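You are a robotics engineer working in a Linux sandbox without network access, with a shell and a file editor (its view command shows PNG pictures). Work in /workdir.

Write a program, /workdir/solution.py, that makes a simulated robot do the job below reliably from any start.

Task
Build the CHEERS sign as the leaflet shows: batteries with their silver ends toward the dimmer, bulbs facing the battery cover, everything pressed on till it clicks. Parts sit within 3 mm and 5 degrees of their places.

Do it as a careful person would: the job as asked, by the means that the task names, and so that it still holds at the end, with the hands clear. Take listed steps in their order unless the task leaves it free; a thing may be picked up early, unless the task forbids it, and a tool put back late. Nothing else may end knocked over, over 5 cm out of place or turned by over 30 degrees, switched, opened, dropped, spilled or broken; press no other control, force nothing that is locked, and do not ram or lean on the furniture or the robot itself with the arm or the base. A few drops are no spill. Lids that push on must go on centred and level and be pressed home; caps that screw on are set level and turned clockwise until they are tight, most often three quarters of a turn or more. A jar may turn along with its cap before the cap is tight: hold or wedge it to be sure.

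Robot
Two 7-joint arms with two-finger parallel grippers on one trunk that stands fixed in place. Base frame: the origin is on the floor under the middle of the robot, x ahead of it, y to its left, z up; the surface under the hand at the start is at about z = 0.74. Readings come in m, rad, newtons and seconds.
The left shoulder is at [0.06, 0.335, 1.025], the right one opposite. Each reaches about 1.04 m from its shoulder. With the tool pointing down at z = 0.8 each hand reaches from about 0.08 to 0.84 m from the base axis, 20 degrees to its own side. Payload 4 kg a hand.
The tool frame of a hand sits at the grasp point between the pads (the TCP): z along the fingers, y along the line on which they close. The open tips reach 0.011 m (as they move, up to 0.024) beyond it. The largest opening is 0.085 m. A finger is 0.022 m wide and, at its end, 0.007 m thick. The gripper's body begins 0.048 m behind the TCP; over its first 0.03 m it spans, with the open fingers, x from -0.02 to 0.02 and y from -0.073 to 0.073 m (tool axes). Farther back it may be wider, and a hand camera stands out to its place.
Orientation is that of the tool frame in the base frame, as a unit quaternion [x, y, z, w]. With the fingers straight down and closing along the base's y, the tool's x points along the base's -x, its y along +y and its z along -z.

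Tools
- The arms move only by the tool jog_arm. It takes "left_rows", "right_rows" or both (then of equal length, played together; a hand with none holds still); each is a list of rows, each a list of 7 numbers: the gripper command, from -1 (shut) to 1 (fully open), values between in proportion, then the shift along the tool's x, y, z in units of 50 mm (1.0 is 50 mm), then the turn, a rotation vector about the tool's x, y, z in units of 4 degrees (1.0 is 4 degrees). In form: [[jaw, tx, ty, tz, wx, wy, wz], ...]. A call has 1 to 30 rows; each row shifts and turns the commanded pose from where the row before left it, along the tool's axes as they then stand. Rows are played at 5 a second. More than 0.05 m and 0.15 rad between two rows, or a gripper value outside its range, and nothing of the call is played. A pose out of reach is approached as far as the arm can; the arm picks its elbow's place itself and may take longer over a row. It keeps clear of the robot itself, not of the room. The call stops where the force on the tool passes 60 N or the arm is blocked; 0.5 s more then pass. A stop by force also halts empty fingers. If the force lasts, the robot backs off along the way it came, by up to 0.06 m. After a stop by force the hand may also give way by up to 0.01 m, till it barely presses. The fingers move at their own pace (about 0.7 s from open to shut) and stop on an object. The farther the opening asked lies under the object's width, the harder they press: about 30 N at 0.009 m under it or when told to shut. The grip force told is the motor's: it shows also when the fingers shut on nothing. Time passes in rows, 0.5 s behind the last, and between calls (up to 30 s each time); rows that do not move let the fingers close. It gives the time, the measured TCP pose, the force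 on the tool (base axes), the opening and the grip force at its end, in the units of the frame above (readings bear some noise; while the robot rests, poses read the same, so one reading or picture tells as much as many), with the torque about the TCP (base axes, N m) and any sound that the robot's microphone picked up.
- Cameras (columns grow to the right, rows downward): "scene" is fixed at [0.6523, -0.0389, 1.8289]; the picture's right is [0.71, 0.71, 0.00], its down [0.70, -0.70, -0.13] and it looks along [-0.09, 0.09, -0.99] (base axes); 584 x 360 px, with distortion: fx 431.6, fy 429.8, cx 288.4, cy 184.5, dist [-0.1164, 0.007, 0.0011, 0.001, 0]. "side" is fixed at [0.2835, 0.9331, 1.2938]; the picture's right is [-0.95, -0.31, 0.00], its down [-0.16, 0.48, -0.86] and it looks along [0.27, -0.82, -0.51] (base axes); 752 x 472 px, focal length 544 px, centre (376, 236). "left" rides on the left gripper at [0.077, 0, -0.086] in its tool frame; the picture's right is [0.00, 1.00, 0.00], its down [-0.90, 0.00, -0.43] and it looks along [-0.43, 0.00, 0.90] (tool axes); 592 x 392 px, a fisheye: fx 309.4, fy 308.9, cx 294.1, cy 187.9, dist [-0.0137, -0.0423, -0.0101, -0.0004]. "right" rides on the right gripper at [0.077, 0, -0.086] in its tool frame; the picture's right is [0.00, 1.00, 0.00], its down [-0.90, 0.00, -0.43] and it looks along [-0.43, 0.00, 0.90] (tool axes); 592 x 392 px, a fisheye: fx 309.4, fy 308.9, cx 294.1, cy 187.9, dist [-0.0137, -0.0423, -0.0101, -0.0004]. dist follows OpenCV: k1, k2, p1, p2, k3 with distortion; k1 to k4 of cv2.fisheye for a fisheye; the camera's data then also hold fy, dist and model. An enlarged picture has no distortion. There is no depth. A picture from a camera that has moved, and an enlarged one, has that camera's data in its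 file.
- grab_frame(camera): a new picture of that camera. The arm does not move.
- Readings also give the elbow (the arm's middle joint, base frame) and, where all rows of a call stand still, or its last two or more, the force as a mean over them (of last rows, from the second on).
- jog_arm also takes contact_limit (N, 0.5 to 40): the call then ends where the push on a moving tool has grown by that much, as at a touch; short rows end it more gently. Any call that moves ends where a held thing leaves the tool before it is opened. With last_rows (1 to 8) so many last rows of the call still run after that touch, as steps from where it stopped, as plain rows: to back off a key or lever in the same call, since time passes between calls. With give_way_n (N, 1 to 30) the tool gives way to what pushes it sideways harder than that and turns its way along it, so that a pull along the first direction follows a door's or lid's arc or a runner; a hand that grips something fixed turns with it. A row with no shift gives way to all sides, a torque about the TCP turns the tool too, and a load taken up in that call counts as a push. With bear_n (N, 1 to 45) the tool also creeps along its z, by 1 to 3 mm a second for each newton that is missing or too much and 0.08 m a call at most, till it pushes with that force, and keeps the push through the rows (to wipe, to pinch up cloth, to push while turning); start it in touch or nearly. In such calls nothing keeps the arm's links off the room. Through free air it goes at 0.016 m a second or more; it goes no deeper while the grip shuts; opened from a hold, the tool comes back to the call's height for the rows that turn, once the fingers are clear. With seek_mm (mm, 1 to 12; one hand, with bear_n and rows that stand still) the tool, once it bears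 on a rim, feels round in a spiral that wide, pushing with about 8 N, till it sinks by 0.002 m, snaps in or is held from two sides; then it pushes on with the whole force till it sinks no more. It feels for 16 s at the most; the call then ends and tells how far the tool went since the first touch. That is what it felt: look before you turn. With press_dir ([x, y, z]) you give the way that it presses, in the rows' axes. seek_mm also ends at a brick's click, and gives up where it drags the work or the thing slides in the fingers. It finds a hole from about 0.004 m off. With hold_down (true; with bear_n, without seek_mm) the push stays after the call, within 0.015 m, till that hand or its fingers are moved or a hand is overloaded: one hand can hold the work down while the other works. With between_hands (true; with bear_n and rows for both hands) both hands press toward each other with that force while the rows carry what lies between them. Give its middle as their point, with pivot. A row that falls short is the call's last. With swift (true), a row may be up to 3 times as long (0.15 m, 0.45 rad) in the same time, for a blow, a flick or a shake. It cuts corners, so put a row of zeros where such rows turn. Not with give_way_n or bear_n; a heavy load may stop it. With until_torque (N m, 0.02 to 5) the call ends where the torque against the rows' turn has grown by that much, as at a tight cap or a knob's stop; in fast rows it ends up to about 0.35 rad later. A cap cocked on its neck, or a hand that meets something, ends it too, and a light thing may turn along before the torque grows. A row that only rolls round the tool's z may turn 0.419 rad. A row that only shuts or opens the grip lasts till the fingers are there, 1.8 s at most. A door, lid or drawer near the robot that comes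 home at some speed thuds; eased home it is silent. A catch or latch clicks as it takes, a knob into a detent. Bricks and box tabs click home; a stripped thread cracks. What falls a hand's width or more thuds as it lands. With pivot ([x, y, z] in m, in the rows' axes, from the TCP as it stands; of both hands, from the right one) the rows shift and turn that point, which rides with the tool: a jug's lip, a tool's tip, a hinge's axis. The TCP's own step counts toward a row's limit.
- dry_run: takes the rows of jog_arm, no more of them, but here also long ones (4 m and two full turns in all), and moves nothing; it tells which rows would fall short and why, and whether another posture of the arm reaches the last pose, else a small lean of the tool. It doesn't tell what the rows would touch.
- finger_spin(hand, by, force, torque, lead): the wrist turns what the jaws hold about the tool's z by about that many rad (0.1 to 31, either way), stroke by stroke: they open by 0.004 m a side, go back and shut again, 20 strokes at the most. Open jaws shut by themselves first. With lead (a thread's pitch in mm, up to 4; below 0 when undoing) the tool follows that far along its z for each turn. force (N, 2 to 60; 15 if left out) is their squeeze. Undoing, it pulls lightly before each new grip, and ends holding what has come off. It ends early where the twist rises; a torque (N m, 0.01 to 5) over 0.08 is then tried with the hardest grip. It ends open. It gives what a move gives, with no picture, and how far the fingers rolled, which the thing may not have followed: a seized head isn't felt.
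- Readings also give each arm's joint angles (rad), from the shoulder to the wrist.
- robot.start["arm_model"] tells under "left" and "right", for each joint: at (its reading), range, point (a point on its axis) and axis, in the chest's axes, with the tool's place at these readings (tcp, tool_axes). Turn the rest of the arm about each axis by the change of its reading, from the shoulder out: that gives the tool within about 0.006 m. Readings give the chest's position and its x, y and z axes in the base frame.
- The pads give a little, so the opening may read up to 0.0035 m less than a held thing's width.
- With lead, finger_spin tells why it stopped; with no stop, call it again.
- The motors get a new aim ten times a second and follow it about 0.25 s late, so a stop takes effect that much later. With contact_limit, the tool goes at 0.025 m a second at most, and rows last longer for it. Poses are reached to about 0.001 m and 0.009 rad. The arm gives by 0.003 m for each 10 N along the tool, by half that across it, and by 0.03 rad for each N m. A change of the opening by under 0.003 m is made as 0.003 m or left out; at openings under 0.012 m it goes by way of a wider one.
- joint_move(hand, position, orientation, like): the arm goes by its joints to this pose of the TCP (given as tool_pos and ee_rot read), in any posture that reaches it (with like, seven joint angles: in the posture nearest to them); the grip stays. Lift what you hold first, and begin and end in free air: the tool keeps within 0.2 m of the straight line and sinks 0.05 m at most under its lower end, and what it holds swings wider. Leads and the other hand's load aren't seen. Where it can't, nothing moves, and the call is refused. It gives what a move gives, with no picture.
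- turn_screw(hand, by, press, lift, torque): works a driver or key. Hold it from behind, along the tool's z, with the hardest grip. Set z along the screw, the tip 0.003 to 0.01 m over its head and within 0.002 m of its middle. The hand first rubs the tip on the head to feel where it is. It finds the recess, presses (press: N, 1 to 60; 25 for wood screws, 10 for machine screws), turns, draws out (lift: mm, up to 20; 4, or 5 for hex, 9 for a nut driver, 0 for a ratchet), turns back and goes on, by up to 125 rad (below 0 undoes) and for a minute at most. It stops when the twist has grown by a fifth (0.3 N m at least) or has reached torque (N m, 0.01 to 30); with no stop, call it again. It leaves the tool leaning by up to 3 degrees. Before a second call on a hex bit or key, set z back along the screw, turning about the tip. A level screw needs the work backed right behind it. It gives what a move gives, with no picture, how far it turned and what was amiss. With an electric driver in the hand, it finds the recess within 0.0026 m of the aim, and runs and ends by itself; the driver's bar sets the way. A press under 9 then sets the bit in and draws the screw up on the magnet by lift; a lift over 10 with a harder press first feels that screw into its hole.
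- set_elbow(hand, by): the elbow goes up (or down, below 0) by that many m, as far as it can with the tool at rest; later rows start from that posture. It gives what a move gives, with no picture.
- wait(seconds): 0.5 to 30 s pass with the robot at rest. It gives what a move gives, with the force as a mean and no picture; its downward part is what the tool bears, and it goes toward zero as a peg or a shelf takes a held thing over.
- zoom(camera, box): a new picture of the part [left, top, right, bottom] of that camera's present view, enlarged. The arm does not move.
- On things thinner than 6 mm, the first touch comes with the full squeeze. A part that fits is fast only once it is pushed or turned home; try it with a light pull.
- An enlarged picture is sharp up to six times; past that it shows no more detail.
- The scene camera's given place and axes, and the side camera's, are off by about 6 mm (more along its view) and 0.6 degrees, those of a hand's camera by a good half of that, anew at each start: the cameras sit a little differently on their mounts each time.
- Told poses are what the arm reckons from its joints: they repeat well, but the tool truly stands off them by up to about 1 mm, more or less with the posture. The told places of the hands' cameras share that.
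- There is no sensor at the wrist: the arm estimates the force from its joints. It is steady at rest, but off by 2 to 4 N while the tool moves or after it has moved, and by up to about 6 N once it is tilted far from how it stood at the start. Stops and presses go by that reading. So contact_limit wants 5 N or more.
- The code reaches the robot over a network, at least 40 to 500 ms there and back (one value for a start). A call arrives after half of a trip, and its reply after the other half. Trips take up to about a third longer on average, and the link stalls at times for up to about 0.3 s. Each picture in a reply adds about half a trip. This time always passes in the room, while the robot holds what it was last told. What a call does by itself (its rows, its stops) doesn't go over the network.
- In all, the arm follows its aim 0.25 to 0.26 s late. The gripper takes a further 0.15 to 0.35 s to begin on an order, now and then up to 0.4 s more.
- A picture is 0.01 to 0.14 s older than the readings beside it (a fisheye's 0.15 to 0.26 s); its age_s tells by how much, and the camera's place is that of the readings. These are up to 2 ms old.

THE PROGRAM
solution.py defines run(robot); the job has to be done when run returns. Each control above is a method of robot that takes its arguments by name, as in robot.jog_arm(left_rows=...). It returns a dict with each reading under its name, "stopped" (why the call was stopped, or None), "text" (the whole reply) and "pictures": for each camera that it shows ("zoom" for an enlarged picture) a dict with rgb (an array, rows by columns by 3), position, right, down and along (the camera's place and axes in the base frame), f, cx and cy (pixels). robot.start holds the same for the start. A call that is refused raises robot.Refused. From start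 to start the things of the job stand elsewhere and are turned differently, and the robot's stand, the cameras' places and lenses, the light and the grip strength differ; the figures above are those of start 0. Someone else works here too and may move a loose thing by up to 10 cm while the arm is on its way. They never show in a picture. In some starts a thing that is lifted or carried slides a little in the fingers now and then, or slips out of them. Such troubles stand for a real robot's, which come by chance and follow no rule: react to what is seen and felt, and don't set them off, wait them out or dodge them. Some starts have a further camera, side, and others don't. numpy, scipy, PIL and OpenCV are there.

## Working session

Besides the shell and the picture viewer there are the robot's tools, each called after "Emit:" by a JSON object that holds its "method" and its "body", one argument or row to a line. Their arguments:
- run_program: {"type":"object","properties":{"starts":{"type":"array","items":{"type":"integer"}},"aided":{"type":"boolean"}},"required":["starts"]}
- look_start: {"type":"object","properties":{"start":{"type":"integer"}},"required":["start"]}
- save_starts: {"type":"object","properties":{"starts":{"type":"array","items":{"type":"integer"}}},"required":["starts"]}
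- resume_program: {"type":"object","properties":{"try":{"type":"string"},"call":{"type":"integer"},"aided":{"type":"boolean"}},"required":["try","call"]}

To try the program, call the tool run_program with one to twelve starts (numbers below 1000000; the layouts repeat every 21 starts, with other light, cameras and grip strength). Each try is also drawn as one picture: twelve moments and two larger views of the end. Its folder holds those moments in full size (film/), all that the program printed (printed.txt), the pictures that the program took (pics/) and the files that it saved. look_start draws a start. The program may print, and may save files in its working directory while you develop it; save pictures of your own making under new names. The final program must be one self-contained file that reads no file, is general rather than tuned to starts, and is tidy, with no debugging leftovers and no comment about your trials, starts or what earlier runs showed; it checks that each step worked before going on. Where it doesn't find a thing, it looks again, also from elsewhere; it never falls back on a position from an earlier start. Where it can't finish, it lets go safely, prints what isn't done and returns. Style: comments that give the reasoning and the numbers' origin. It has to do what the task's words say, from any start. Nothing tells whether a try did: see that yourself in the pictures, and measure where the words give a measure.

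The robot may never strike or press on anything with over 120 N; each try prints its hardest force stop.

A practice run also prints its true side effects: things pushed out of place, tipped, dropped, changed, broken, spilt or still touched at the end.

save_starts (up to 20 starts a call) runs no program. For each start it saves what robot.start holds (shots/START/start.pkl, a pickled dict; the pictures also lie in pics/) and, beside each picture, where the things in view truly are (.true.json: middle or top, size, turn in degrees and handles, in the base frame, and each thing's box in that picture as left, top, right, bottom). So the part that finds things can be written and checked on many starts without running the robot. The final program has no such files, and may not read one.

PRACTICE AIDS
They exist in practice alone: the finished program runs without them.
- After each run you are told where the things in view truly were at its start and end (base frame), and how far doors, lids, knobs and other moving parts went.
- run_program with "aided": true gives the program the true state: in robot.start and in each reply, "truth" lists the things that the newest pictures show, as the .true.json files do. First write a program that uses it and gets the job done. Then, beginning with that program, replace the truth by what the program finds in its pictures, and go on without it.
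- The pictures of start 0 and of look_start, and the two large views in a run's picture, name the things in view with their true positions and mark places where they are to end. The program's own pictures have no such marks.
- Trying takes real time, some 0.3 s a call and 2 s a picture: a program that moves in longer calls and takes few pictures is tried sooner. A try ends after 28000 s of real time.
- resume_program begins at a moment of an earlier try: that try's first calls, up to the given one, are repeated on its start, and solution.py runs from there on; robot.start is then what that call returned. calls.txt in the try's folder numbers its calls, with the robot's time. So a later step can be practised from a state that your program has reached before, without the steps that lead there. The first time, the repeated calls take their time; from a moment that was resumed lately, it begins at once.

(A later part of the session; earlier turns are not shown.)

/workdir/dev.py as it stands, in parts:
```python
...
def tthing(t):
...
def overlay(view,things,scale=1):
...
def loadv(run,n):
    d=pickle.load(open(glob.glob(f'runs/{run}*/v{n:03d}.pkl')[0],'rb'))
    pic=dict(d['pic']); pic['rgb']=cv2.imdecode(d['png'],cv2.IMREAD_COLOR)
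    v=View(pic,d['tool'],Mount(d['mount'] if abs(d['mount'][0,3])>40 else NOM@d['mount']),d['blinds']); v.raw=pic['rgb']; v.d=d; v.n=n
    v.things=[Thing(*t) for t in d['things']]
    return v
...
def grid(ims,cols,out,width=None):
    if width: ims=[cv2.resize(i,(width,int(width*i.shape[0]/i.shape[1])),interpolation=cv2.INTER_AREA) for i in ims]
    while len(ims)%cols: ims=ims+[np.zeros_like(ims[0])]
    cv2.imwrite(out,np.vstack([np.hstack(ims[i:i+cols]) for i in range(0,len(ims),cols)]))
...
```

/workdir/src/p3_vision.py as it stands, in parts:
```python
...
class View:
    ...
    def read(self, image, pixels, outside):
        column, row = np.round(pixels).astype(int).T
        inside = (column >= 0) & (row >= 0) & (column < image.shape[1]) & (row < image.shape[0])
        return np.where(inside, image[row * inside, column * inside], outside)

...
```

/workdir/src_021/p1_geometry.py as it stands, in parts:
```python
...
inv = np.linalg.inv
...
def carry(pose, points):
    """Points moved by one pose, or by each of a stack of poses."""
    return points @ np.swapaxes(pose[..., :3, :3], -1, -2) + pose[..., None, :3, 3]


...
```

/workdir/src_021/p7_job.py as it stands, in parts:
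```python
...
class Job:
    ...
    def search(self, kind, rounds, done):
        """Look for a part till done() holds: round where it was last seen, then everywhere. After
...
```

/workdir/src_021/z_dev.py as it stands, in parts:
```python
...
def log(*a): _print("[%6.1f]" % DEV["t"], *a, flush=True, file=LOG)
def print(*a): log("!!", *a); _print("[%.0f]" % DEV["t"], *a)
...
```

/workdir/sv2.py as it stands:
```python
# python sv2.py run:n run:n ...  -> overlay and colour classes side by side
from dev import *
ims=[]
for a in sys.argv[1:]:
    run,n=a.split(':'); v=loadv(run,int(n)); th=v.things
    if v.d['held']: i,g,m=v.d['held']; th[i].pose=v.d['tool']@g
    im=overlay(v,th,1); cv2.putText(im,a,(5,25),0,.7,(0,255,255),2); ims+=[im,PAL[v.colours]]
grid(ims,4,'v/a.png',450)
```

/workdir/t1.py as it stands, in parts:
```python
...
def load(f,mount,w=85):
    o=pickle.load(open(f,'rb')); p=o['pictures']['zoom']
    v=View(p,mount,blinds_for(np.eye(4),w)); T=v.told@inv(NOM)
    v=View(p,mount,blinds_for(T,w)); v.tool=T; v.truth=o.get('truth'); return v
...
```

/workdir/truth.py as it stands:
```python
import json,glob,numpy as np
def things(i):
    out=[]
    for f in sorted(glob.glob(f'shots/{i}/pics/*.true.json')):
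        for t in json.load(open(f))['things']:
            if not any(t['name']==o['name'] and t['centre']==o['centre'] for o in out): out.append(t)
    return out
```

```bash
cd /workdir && export OMP_NUM_THREADS=1; python lg.py 021_start47 990 1180 all | cut -c1-160; python lg.py 021_start53 1090 1400 | grep -v "moved rest" | cut -c1-160
```

```text
== runs/021_start47
[ 994.3] lower h 0.1 True err [ 0.4 -0.7] [-0.2 -0.1 -0. ]
[ 998.2] PUT R [505.1 138.7 778. ] yaw 180.0 std
[1009.4] v74 grip [ 0.6 0.4 17.7] d [0. 0.4 0.1] [0. 0.2 0.2] 0.83 0.93 w 47.3
[1017.8] ~ jog_arm {'contact_limit': 6} stopped in row 10 (left hand): touch
[1017.8] lower h 4.4 False err [0.2 0.2] [-0.3 0. 0. ]
[1021.5] TAKE left R [505.1 138.7 778. ] yaw 180.0 std pinch 0 slant 16 lean 0 open 32
[1041.4] lower h -0.5 False err [-0.2 0.7] [ 0. -0. -0.3]
[1044.4] FIT R
[1052.8] v76 grip [ 0.7 0.1 13.6] d [ 0.6 0.1 -0. ] [ 0. -0. 0.] 0.41 0.89 w 17.5
[1061.8] lower h -0.6 False err [0.8 0.2] [-0.1 -0. 0.2]
[1062.9] v77 grip [ 9.2 -0.3 26.7] d [ 8.5 -0.4 13.1] [-0. -0. -0.] 0.13 0.81 w 17.5 UNTRUSTED
[1062.9] !! Setback: the R has slid too far in the fingers
[1065.6] PUT R [504.9 20.6 778. ] yaw 180.0 std
[1073.7] v78 grip [ 9.3 0.7 26.7] d [0.2 1. 0. ] [0. 0. 0.] 0.71 0.55 w 17.5 UNTRUSTED
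[1081.8] lower h -0.1 False err [0.6 0.1] [0.1 0.1 0.1]
[1084.8] TAKE left R [504.9 20.6 778. ] yaw 180.0 std pinch 0 slant 16 lean 0 open 32
[1088.1] v79 * moved R [500.3 21.6 778. ] yaw -179.3 std [-4.7 1. 0. ]
[1097.0] lower h 0.5 False err [ 0.2 -0.4] [ 0.1 0.1 -0.1]
[1100.2] FIT R
[1106.1] v80 grip [-0.3 0. 14.7] d [-0.2 0. -0. ] [-0. -0. 0.1] 0.40 0.90 w 17.5
[1115.2] lower h 0.1 False err [-0.5 0.4] [-0.1 -0.1 -0.1]
[1116.3] v81 grip [ 7.2 0.1 27.7] d [ 7.6 0.1 13. ] [-0. -0. 0.] 0.13 0.80 w 17.5 UNTRUSTED
[1116.3] !! Setback: the R has slid too far in the fingers
[1119.0] PUT R [504.7 20.3 778. ] yaw 180.0 std
[1127.1] v82 grip [ 7.4 0.5 27.7] d [0.1 0.3 0. ] [ 0. 0. -0.] 0.71 0.65 w 17.5 UNTRUSTED
[1135.1] lower h -0.5 False err [0.6 0.1] [ 0.6 -0.2 0.2]
[1138.1] TAKE left R [504.7 20.3 778. ] yaw 180.0 std pinch 0 slant 16 lean 0 open 32
[1140.5] v83 * moved R [501.9 22.7 778. ] yaw -179.7 std [-2.8 2.4 0. ]
[1150.4] lower h 0.4 False err [0.2 0. ] [-0.1 -0. -0.1]
[1153.6] FIT R
[1159.5] v84 grip [ 0. -0.2 14.6] d [ 0.1 -0.2 -0. ] [ 0. -0. 0.] 0.39 0.90 w 17.5
[1169.0] lower h -0.1 False err [-0.6 -0.1] [ 0. -0.1 0.1]
[1170.1] v85 grip [ 8. 0.1 27.6] d [ 8. 0.3 13. ] [ 0. -0. 0.] 0.14 0.81 w 17.5 UNTRUSTED
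[1170.1] !! Setback: the R has slid too far in the fingers
[1172.8] PUT R [505.1 20.4 778. ] yaw 180.0 std
== runs/021_start53
[1109.7] SEARCH shamrock 4
[1121.7] v81 * moved shamrock [844.2 -11.6 750.7] yaw -103.0 down [-0.1 -3.6 0. ]
[1121.7] search -> True
[1121.7] TAKE left shamrock [844.2 -11.6 750.7] yaw -103.0 down pinch 2 slant 33 lean 0 open 51
[1121.7] !! Setback: there is no free way for the arm
[1121.7] TAKE left shamrock [844.2 -11.6 750.7] yaw -103.0 down pinch 2 slant 33 lean 0 open 51
[1121.7] !! Setback: there is no free way for the arm
[1121.7] TAKE left shamrock [844.2 -11.6 750.7] yaw -103.0 down pinch 2 slant 33 lean 0 open 51
[1121.7] !! Setback: there is no free way for the arm
[1121.7] TAKE left shamrock [844.2 -11.6 750.7] yaw -103.0 down pinch 2 slant 33 lean 0 open 51
[1121.7] !! Setback: there is no free way for the arm
[1121.7] TAKE right shamrock [844.2 -11.6 750.7] yaw -103.0 down pinch 2 slant 52 lean 0 open 49
[1147.2] v82 * moved shamrock [843.2 -8.3 750.7] yaw -103.3 down [-1. 3.3 0. ]
[1147.2] !! Setback: the shamrock lies otherwise than was thought
[1148.5] SEARCH shamrock 4
[1307.8] v107 base True [-0.3 5.3 0. 0. 0. 0.3] 0.24 1.00
[1324.0] search -> True
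[1324.0] TAKE right shamrock [845. -11.7 750.7] yaw -103.1 down pinch 2 slant 52 lean 0 open 49
[1333.3] !! Setback: there is no free way for the arm
[1333.3] SEARCH shamrock 4
```

```bash
cd /workdir && export OMP_NUM_THREADS=1; python lg.py 021_start50 960 1330 | grep -v "moved rest" | cut -c1-160
```

```text
== runs/021_start50
[ 970.4] PUT E [404.9 89.6 750.6] yaw 60.0 down
[ 986.8] TAKE right E [404.9 89.6 750.6] yaw 60.0 down pinch 1 slant 33 lean 0 open 61
[1004.0] PUT E [404.9 169.6 778. ] yaw -150.0 std
[1006.5] ~ joint_move {} stopped (right hand): the held thing left the tool; the commanded pose is now the measured one
[1008.8] !! Setback: the E has slipped out of the fingers
[1008.8] SEARCH E 2
[1017.3] v90 + new E [401.8 101.9 750.6] yaw 73.8 down 1.00 0.92
[1017.3] search -> True
[1017.3] TAKE left E [401.8 101.9 750.6] yaw 73.8 down pinch 1 slant 33 lean 0 open 61
[1037.0] PUT E [405.2 250.2 778. ] yaw 180.0 std
[1060.4] TAKE left E [405.2 250.2 778. ] yaw 180.0 std pinch 0 slant 0 lean 0 open 32
[1086.0] ~ joint_move {} stopped (left hand): the held thing left the tool; the commanded pose is now the measured one
[1087.8] !! Setback: the E has slipped out of the fingers
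[1087.8] SEARCH E 2
[1091.0] v94 + new S [399.1 248.7 778. ] yaw -0.2 std 1.00 0.90
[1099.8] v95 - lost S [399.2 246.6 778. ] yaw -2.8 std
[1099.8] v95 + new E [399.9 248.2 778. ] yaw 1.4 std 1.00 0.82
[1099.8] search -> True
[1099.8] IDENTIFY E [399.9 248.2 778. ] yaw 1.4 std
[1106.5] TAKE left E [399.7 248.5 778. ] yaw 0.2 std pinch 0 slant 0 lean 0 open 32
[1148.5] press 25 {} False [ 0.7 -0.2 -0.3]
[1170.8] ~ jog_arm {'bear_n': 25, 'seek_mm': 4} the left tool went since the first touch: [0.0005, -0.0014, -0.0003]
[1170.8] press 25 {'seek_mm': 4} False [ 0.7 -1.8 0.6]
[1173.5] press 30 {} False [ 0.8 -1.1 -1. ]
[1195.8] ~ jog_arm {'bear_n': 25, 'seek_mm': 5} the left tool went since the first touch: [0.0001, 0.0001, -0.0004]
[1195.8] press 25 {'seek_mm': 5} False [ 0.2 -0.3 -0.2]
[1198.5] press 35 {} False [ 0.4 -0.5 -12.8]
[1200.5] !! Setback: the E does not click home
[1202.8] PUT E [405.1 249.7 778. ] yaw 0.0 std
[1209.6] v102 grip [-4.4 0.9 14.3] d [-4.2 -0.4 -0. ] [-0.1 -0. 0. ] 0.38 0.91 w 17.7 UNTRUSTED
[1221.2] IDENTIFY E [405.1 249.7 778. ] yaw 0.0 std
[1226.8] v103 * moved E [409.1 249.2 778. ] yaw 0.1 std [ 4. -0.5 0. ]
[1226.8] TAKE left E [409.1 249.2 778. ] yaw 0.1 std pinch 0 slant 0 lean 0 open 32
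[1269.2] press 25 {} False [ 0.7 -0.9 -0.3]
[1291.7] ~ jog_arm {'bear_n': 25, 'seek_mm': 4} the left tool went since the first touch: [0.0008, -0.0027, 0.0]
[1291.7] press 25 {'seek_mm': 4} False [ 1.1 -2.8 1.1]
[1294.3] press 30 {} False [ 1. -2.2 -0. ]
[1316.5] ~ jog_arm {'bear_n': 25, 'seek_mm': 5} the left tool went since the first touch: [-0.001, 0.0012, -0.0004]
[1316.5] press 25 {'seek_mm': 5} False [-0.7 0. 0.2]
[1319.2] press 35 {} False [ -0. -0.1 -13.8]
[1321.2] !! Setback: the E does not click home
[1323.7] PUT E [404.5 250. 778. ] yaw 0.0 std
```

```bash
cd /workdir && export OMP_NUM_THREADS=1; python sv2.py 021_start47:76 021_start47:77 021_start50:94 021_start50:95 021_start50:96 021_start50:103 021_start50:98 021_start53:82
```

```text
(no output)
```

View /workdir/v/a.png

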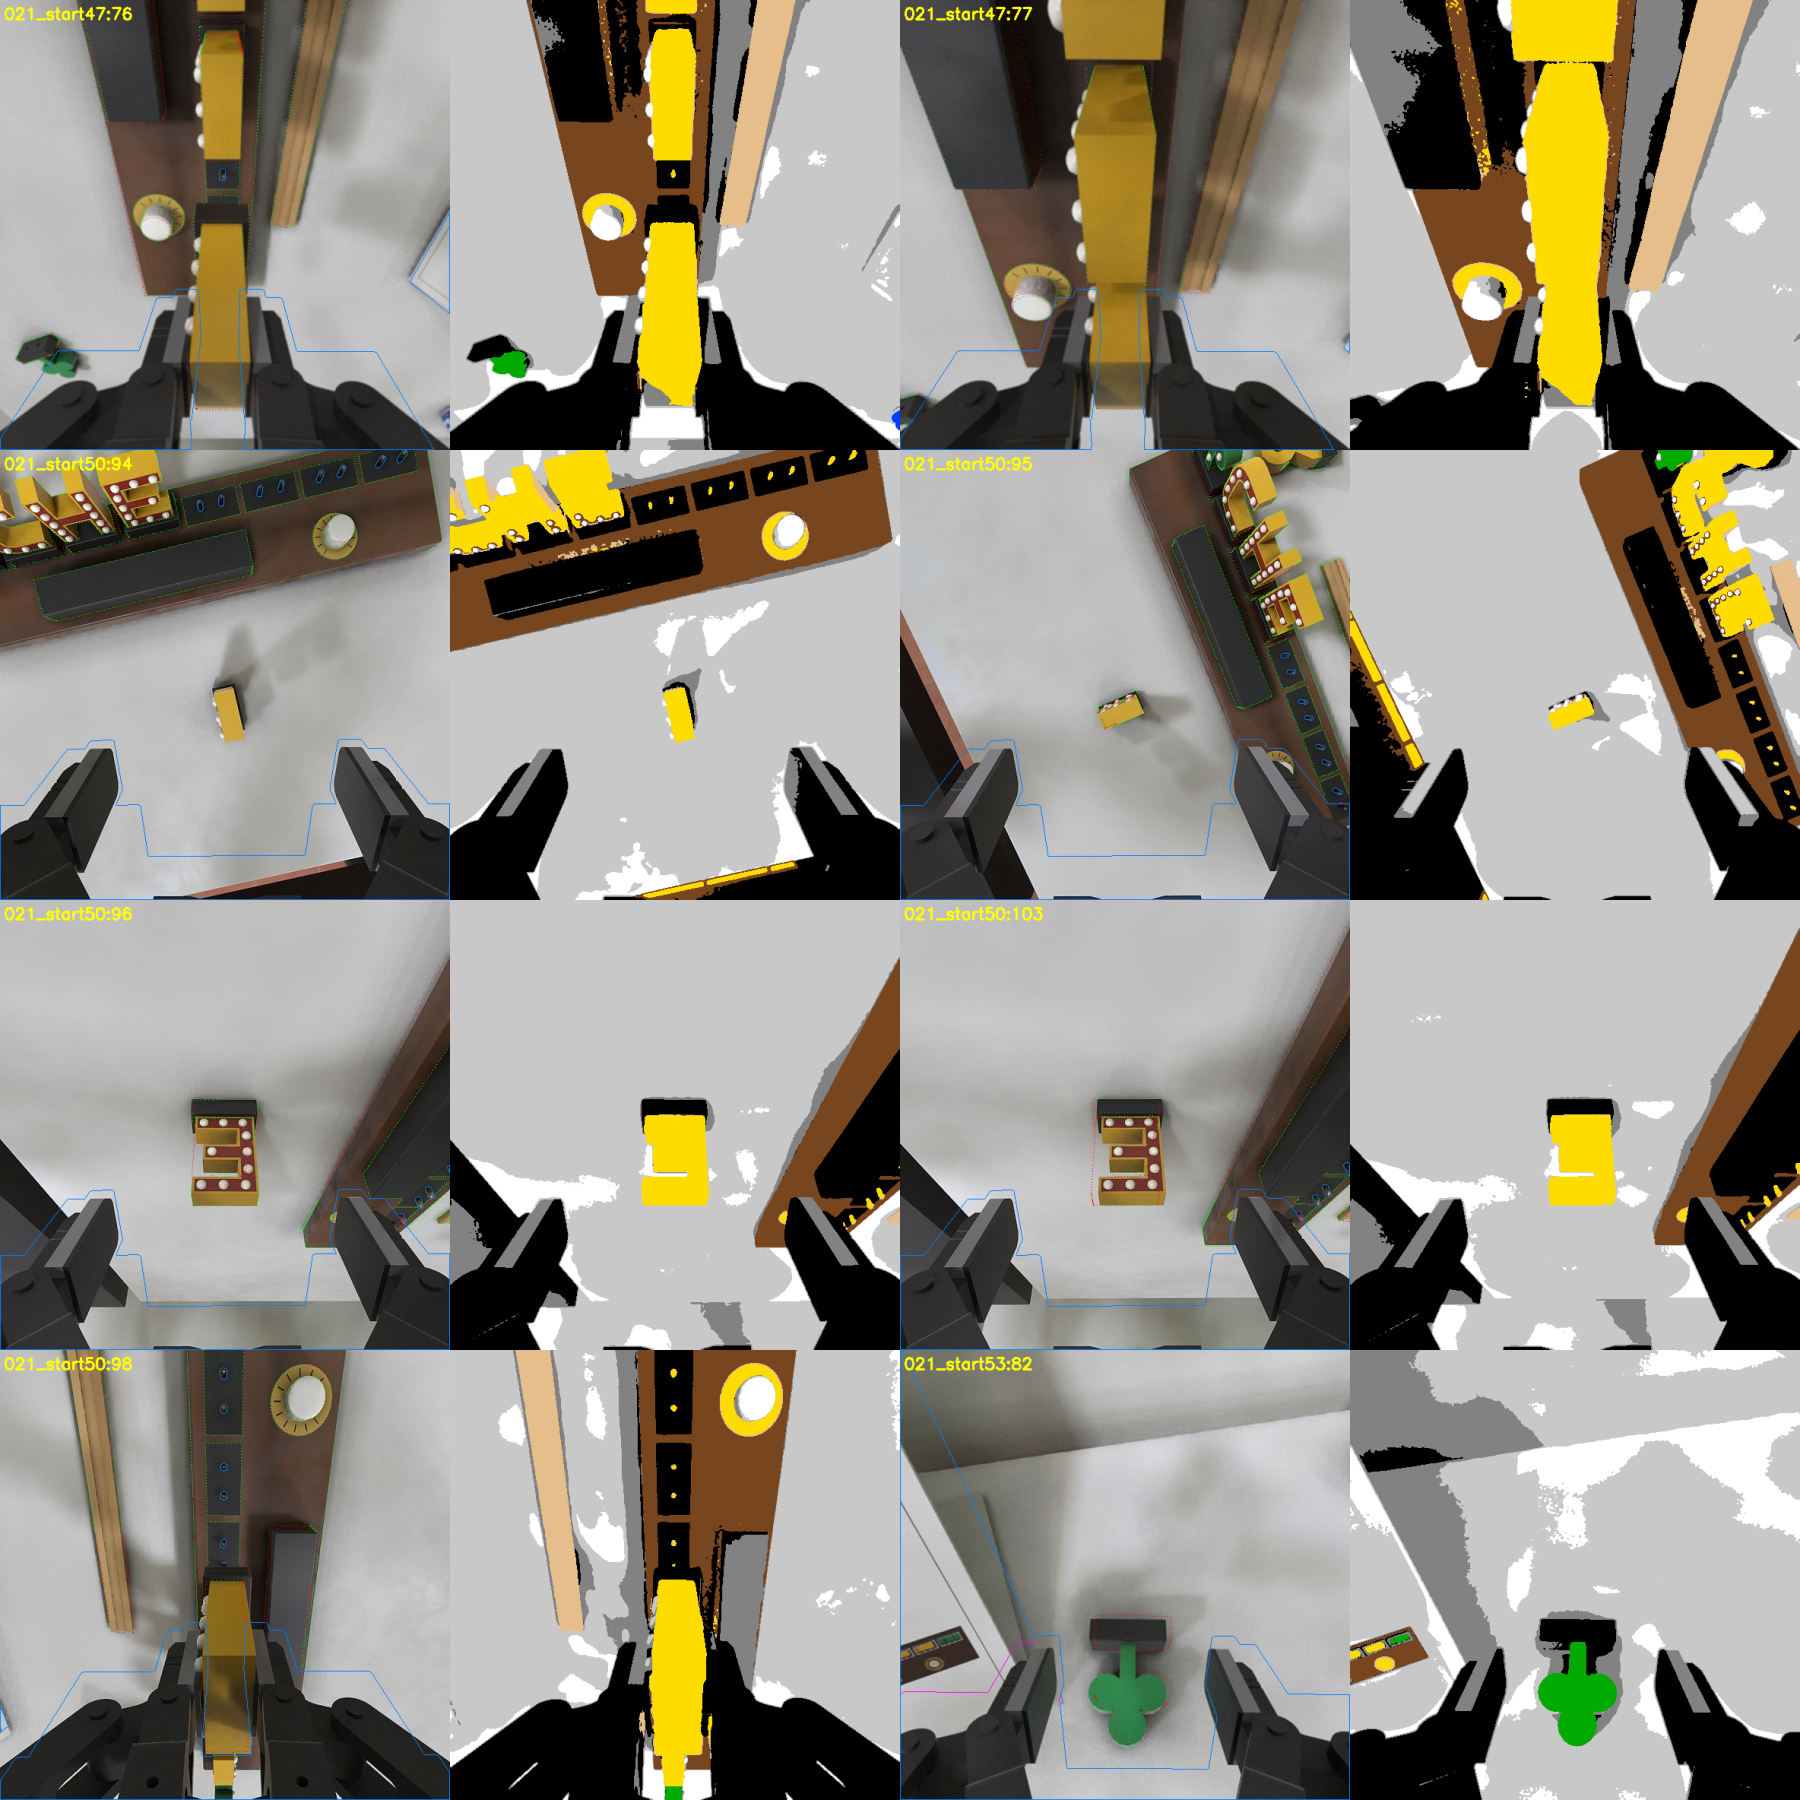

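```bash
cd /workdir && export OMP_NUM_THREADS=1; python - <<'E'
from dev import *
import truth,re,collections
D=collections.defaultdict(list); TR={}
for d in sorted(glob.glob('runs/0[12]*_start*')):
    i=int(d.split('start')[1])%21
    try: m=re.search(r'leaflet \[(.*?)\] (\S+)',open(d+'/log.txt').read())
    except: continue
    if m and int(d[5:8])>=12: D[i].append([*map(float,m[1].split()[:2]),float(m[2])])
    if i not in TR:
      for f in sorted(glob.glob(d+'/v0[01]*.pkl')):
        T=pickle.load(open(f,'rb')).get('truth')
        T=T['things'] if isinstance(T,dict) else T or []
        for t in T:
            if t['name']=='leaflet': TR[i]=t
for i in sorted(D):
    t=TR.get(i)
    if t:
        P=tthing(t).pose
        print(i,P[:2,3].round(),t['yaw'],t['size'],[tuple(np.r_[carry(inv(P),np.array([a[0],a[1],740.]))[0,:2],a[2]-t['yaw']].round().astype(int).tolist()) for a in D[i]])
    else: print(i,D[i])
E
```

```text
0 [825. 215.] -93.0 [0.42, 0.193, 0.265] [(50, -2, 0), (45, 3, 1), (48, 6, 2), (43, 4, 2)]
1 [845. 107.] -91.0 [0.42, 0.193, 0.265] [(16, 1, 1), (23, 3, 1), (21, 2, 1), (30, 10, 1)]
2 [841. 130.] -88.0 [0.42, 0.193, 0.265] [(8, 2, 1), (8, 2, 1), (9, 6, 1), (9, 1, 1)]
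3 [836.  91.] -85.0 [0.42, 0.193, 0.265] [(14, 5, 1), (13, 4, 1), (10, 6, 1)]
4 [891. 175.] -87.0 [0.42, 0.193, 0.265] [(2, -4, 0), (13, 2, 1), (13, 8, 0)]
5 [882.  87.] -93.0 [0.42, 0.193, 0.265] [(5, -1, 0), (8, 7, 1), (4, 7, 1)]
6 [823. 127.] -92.0 [0.42, 0.193, 0.265] [(4, 5, 1), (3, 10, 1), (3, 5, 0)]
7 [894.  23.] -88.0 [0.42, 0.193, 0.265] [(4, 8, 1), (3, 14, 2), (5, 2, 0)]
8 [822. 229.] -90.0 [0.42, 0.193, 0.265] [(7, 7, 0), (5, 3, 0), (11, 9, 0)]
9 [852. 188.] -90.0 [0.42, 0.193, 0.265] [(-3, 0, 0), (1, 6, 0), (1, 15, 2)]
10 [903. 126.] -90.0 [0.42, 0.193, 0.265] [(-1, -3, 0), (-2, 2, -1), (4, 3, -1)]
11 [805. 249.] -81.0 [0.42, 0.193, 0.265] [(11, 4, 1), (1, 3, 0), (4, 3, 0)]
12 [873. 126.] -82.0 [0.42, 0.193, 0.265] [(20, -4, 0), (20, 3, 1), (7, -4, 1)]
13 [846. 202.] -92.0 [0.42, 0.193, 0.265] [(25, 10, 2), (17, 4, 1), (16, 0, 0)]
14 [869. 260.] -91.0 [0.42, 0.193, 0.265] [(0, 3, 0), (2, 4, 0), (-2, 3, 0)]
15 [834. 210.] -96.0 [0.42, 0.193, 0.265] [(74, 1, 2), (68, 3, 3), (75, 0, 2)]
16 [853. 276.] -99.0 [0.42, 0.193, 0.265] [(68, 12, 1), (60, 0, 2)]
17 [831. 199.] -86.0 [0.42, 0.193, 0.265] [(0, 4, 1), (6, 5, 1), (0, 7, 1), (5, 10, 2)]
18 [886.  42.] -83.0 [0.42, 0.193, 0.265] [(4, 4, 0), (3, 2, 0)]
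19 [843.  91.] -84.0 [0.42, 0.193, 0.265] [(2, 6, 0), (2, -1, -1)]
```

```bash
cd /workdir && export OMP_NUM_THREADS=1; python - <<'E'
from dev import *
ims=[]
for run,n in (('021_start53',9),('021_start53',10),('021_start53',81),('021_start53',82),('021_start47',9),('021_start47',10)):
    v=loadv(run,n); L=[t for t in loadv(run,12).things if t.kind=='leaflet']
    ims.append(overlay(v,L,1))
grid(ims,3,'v/a.png',600)
E
```

```text
(no output)
```

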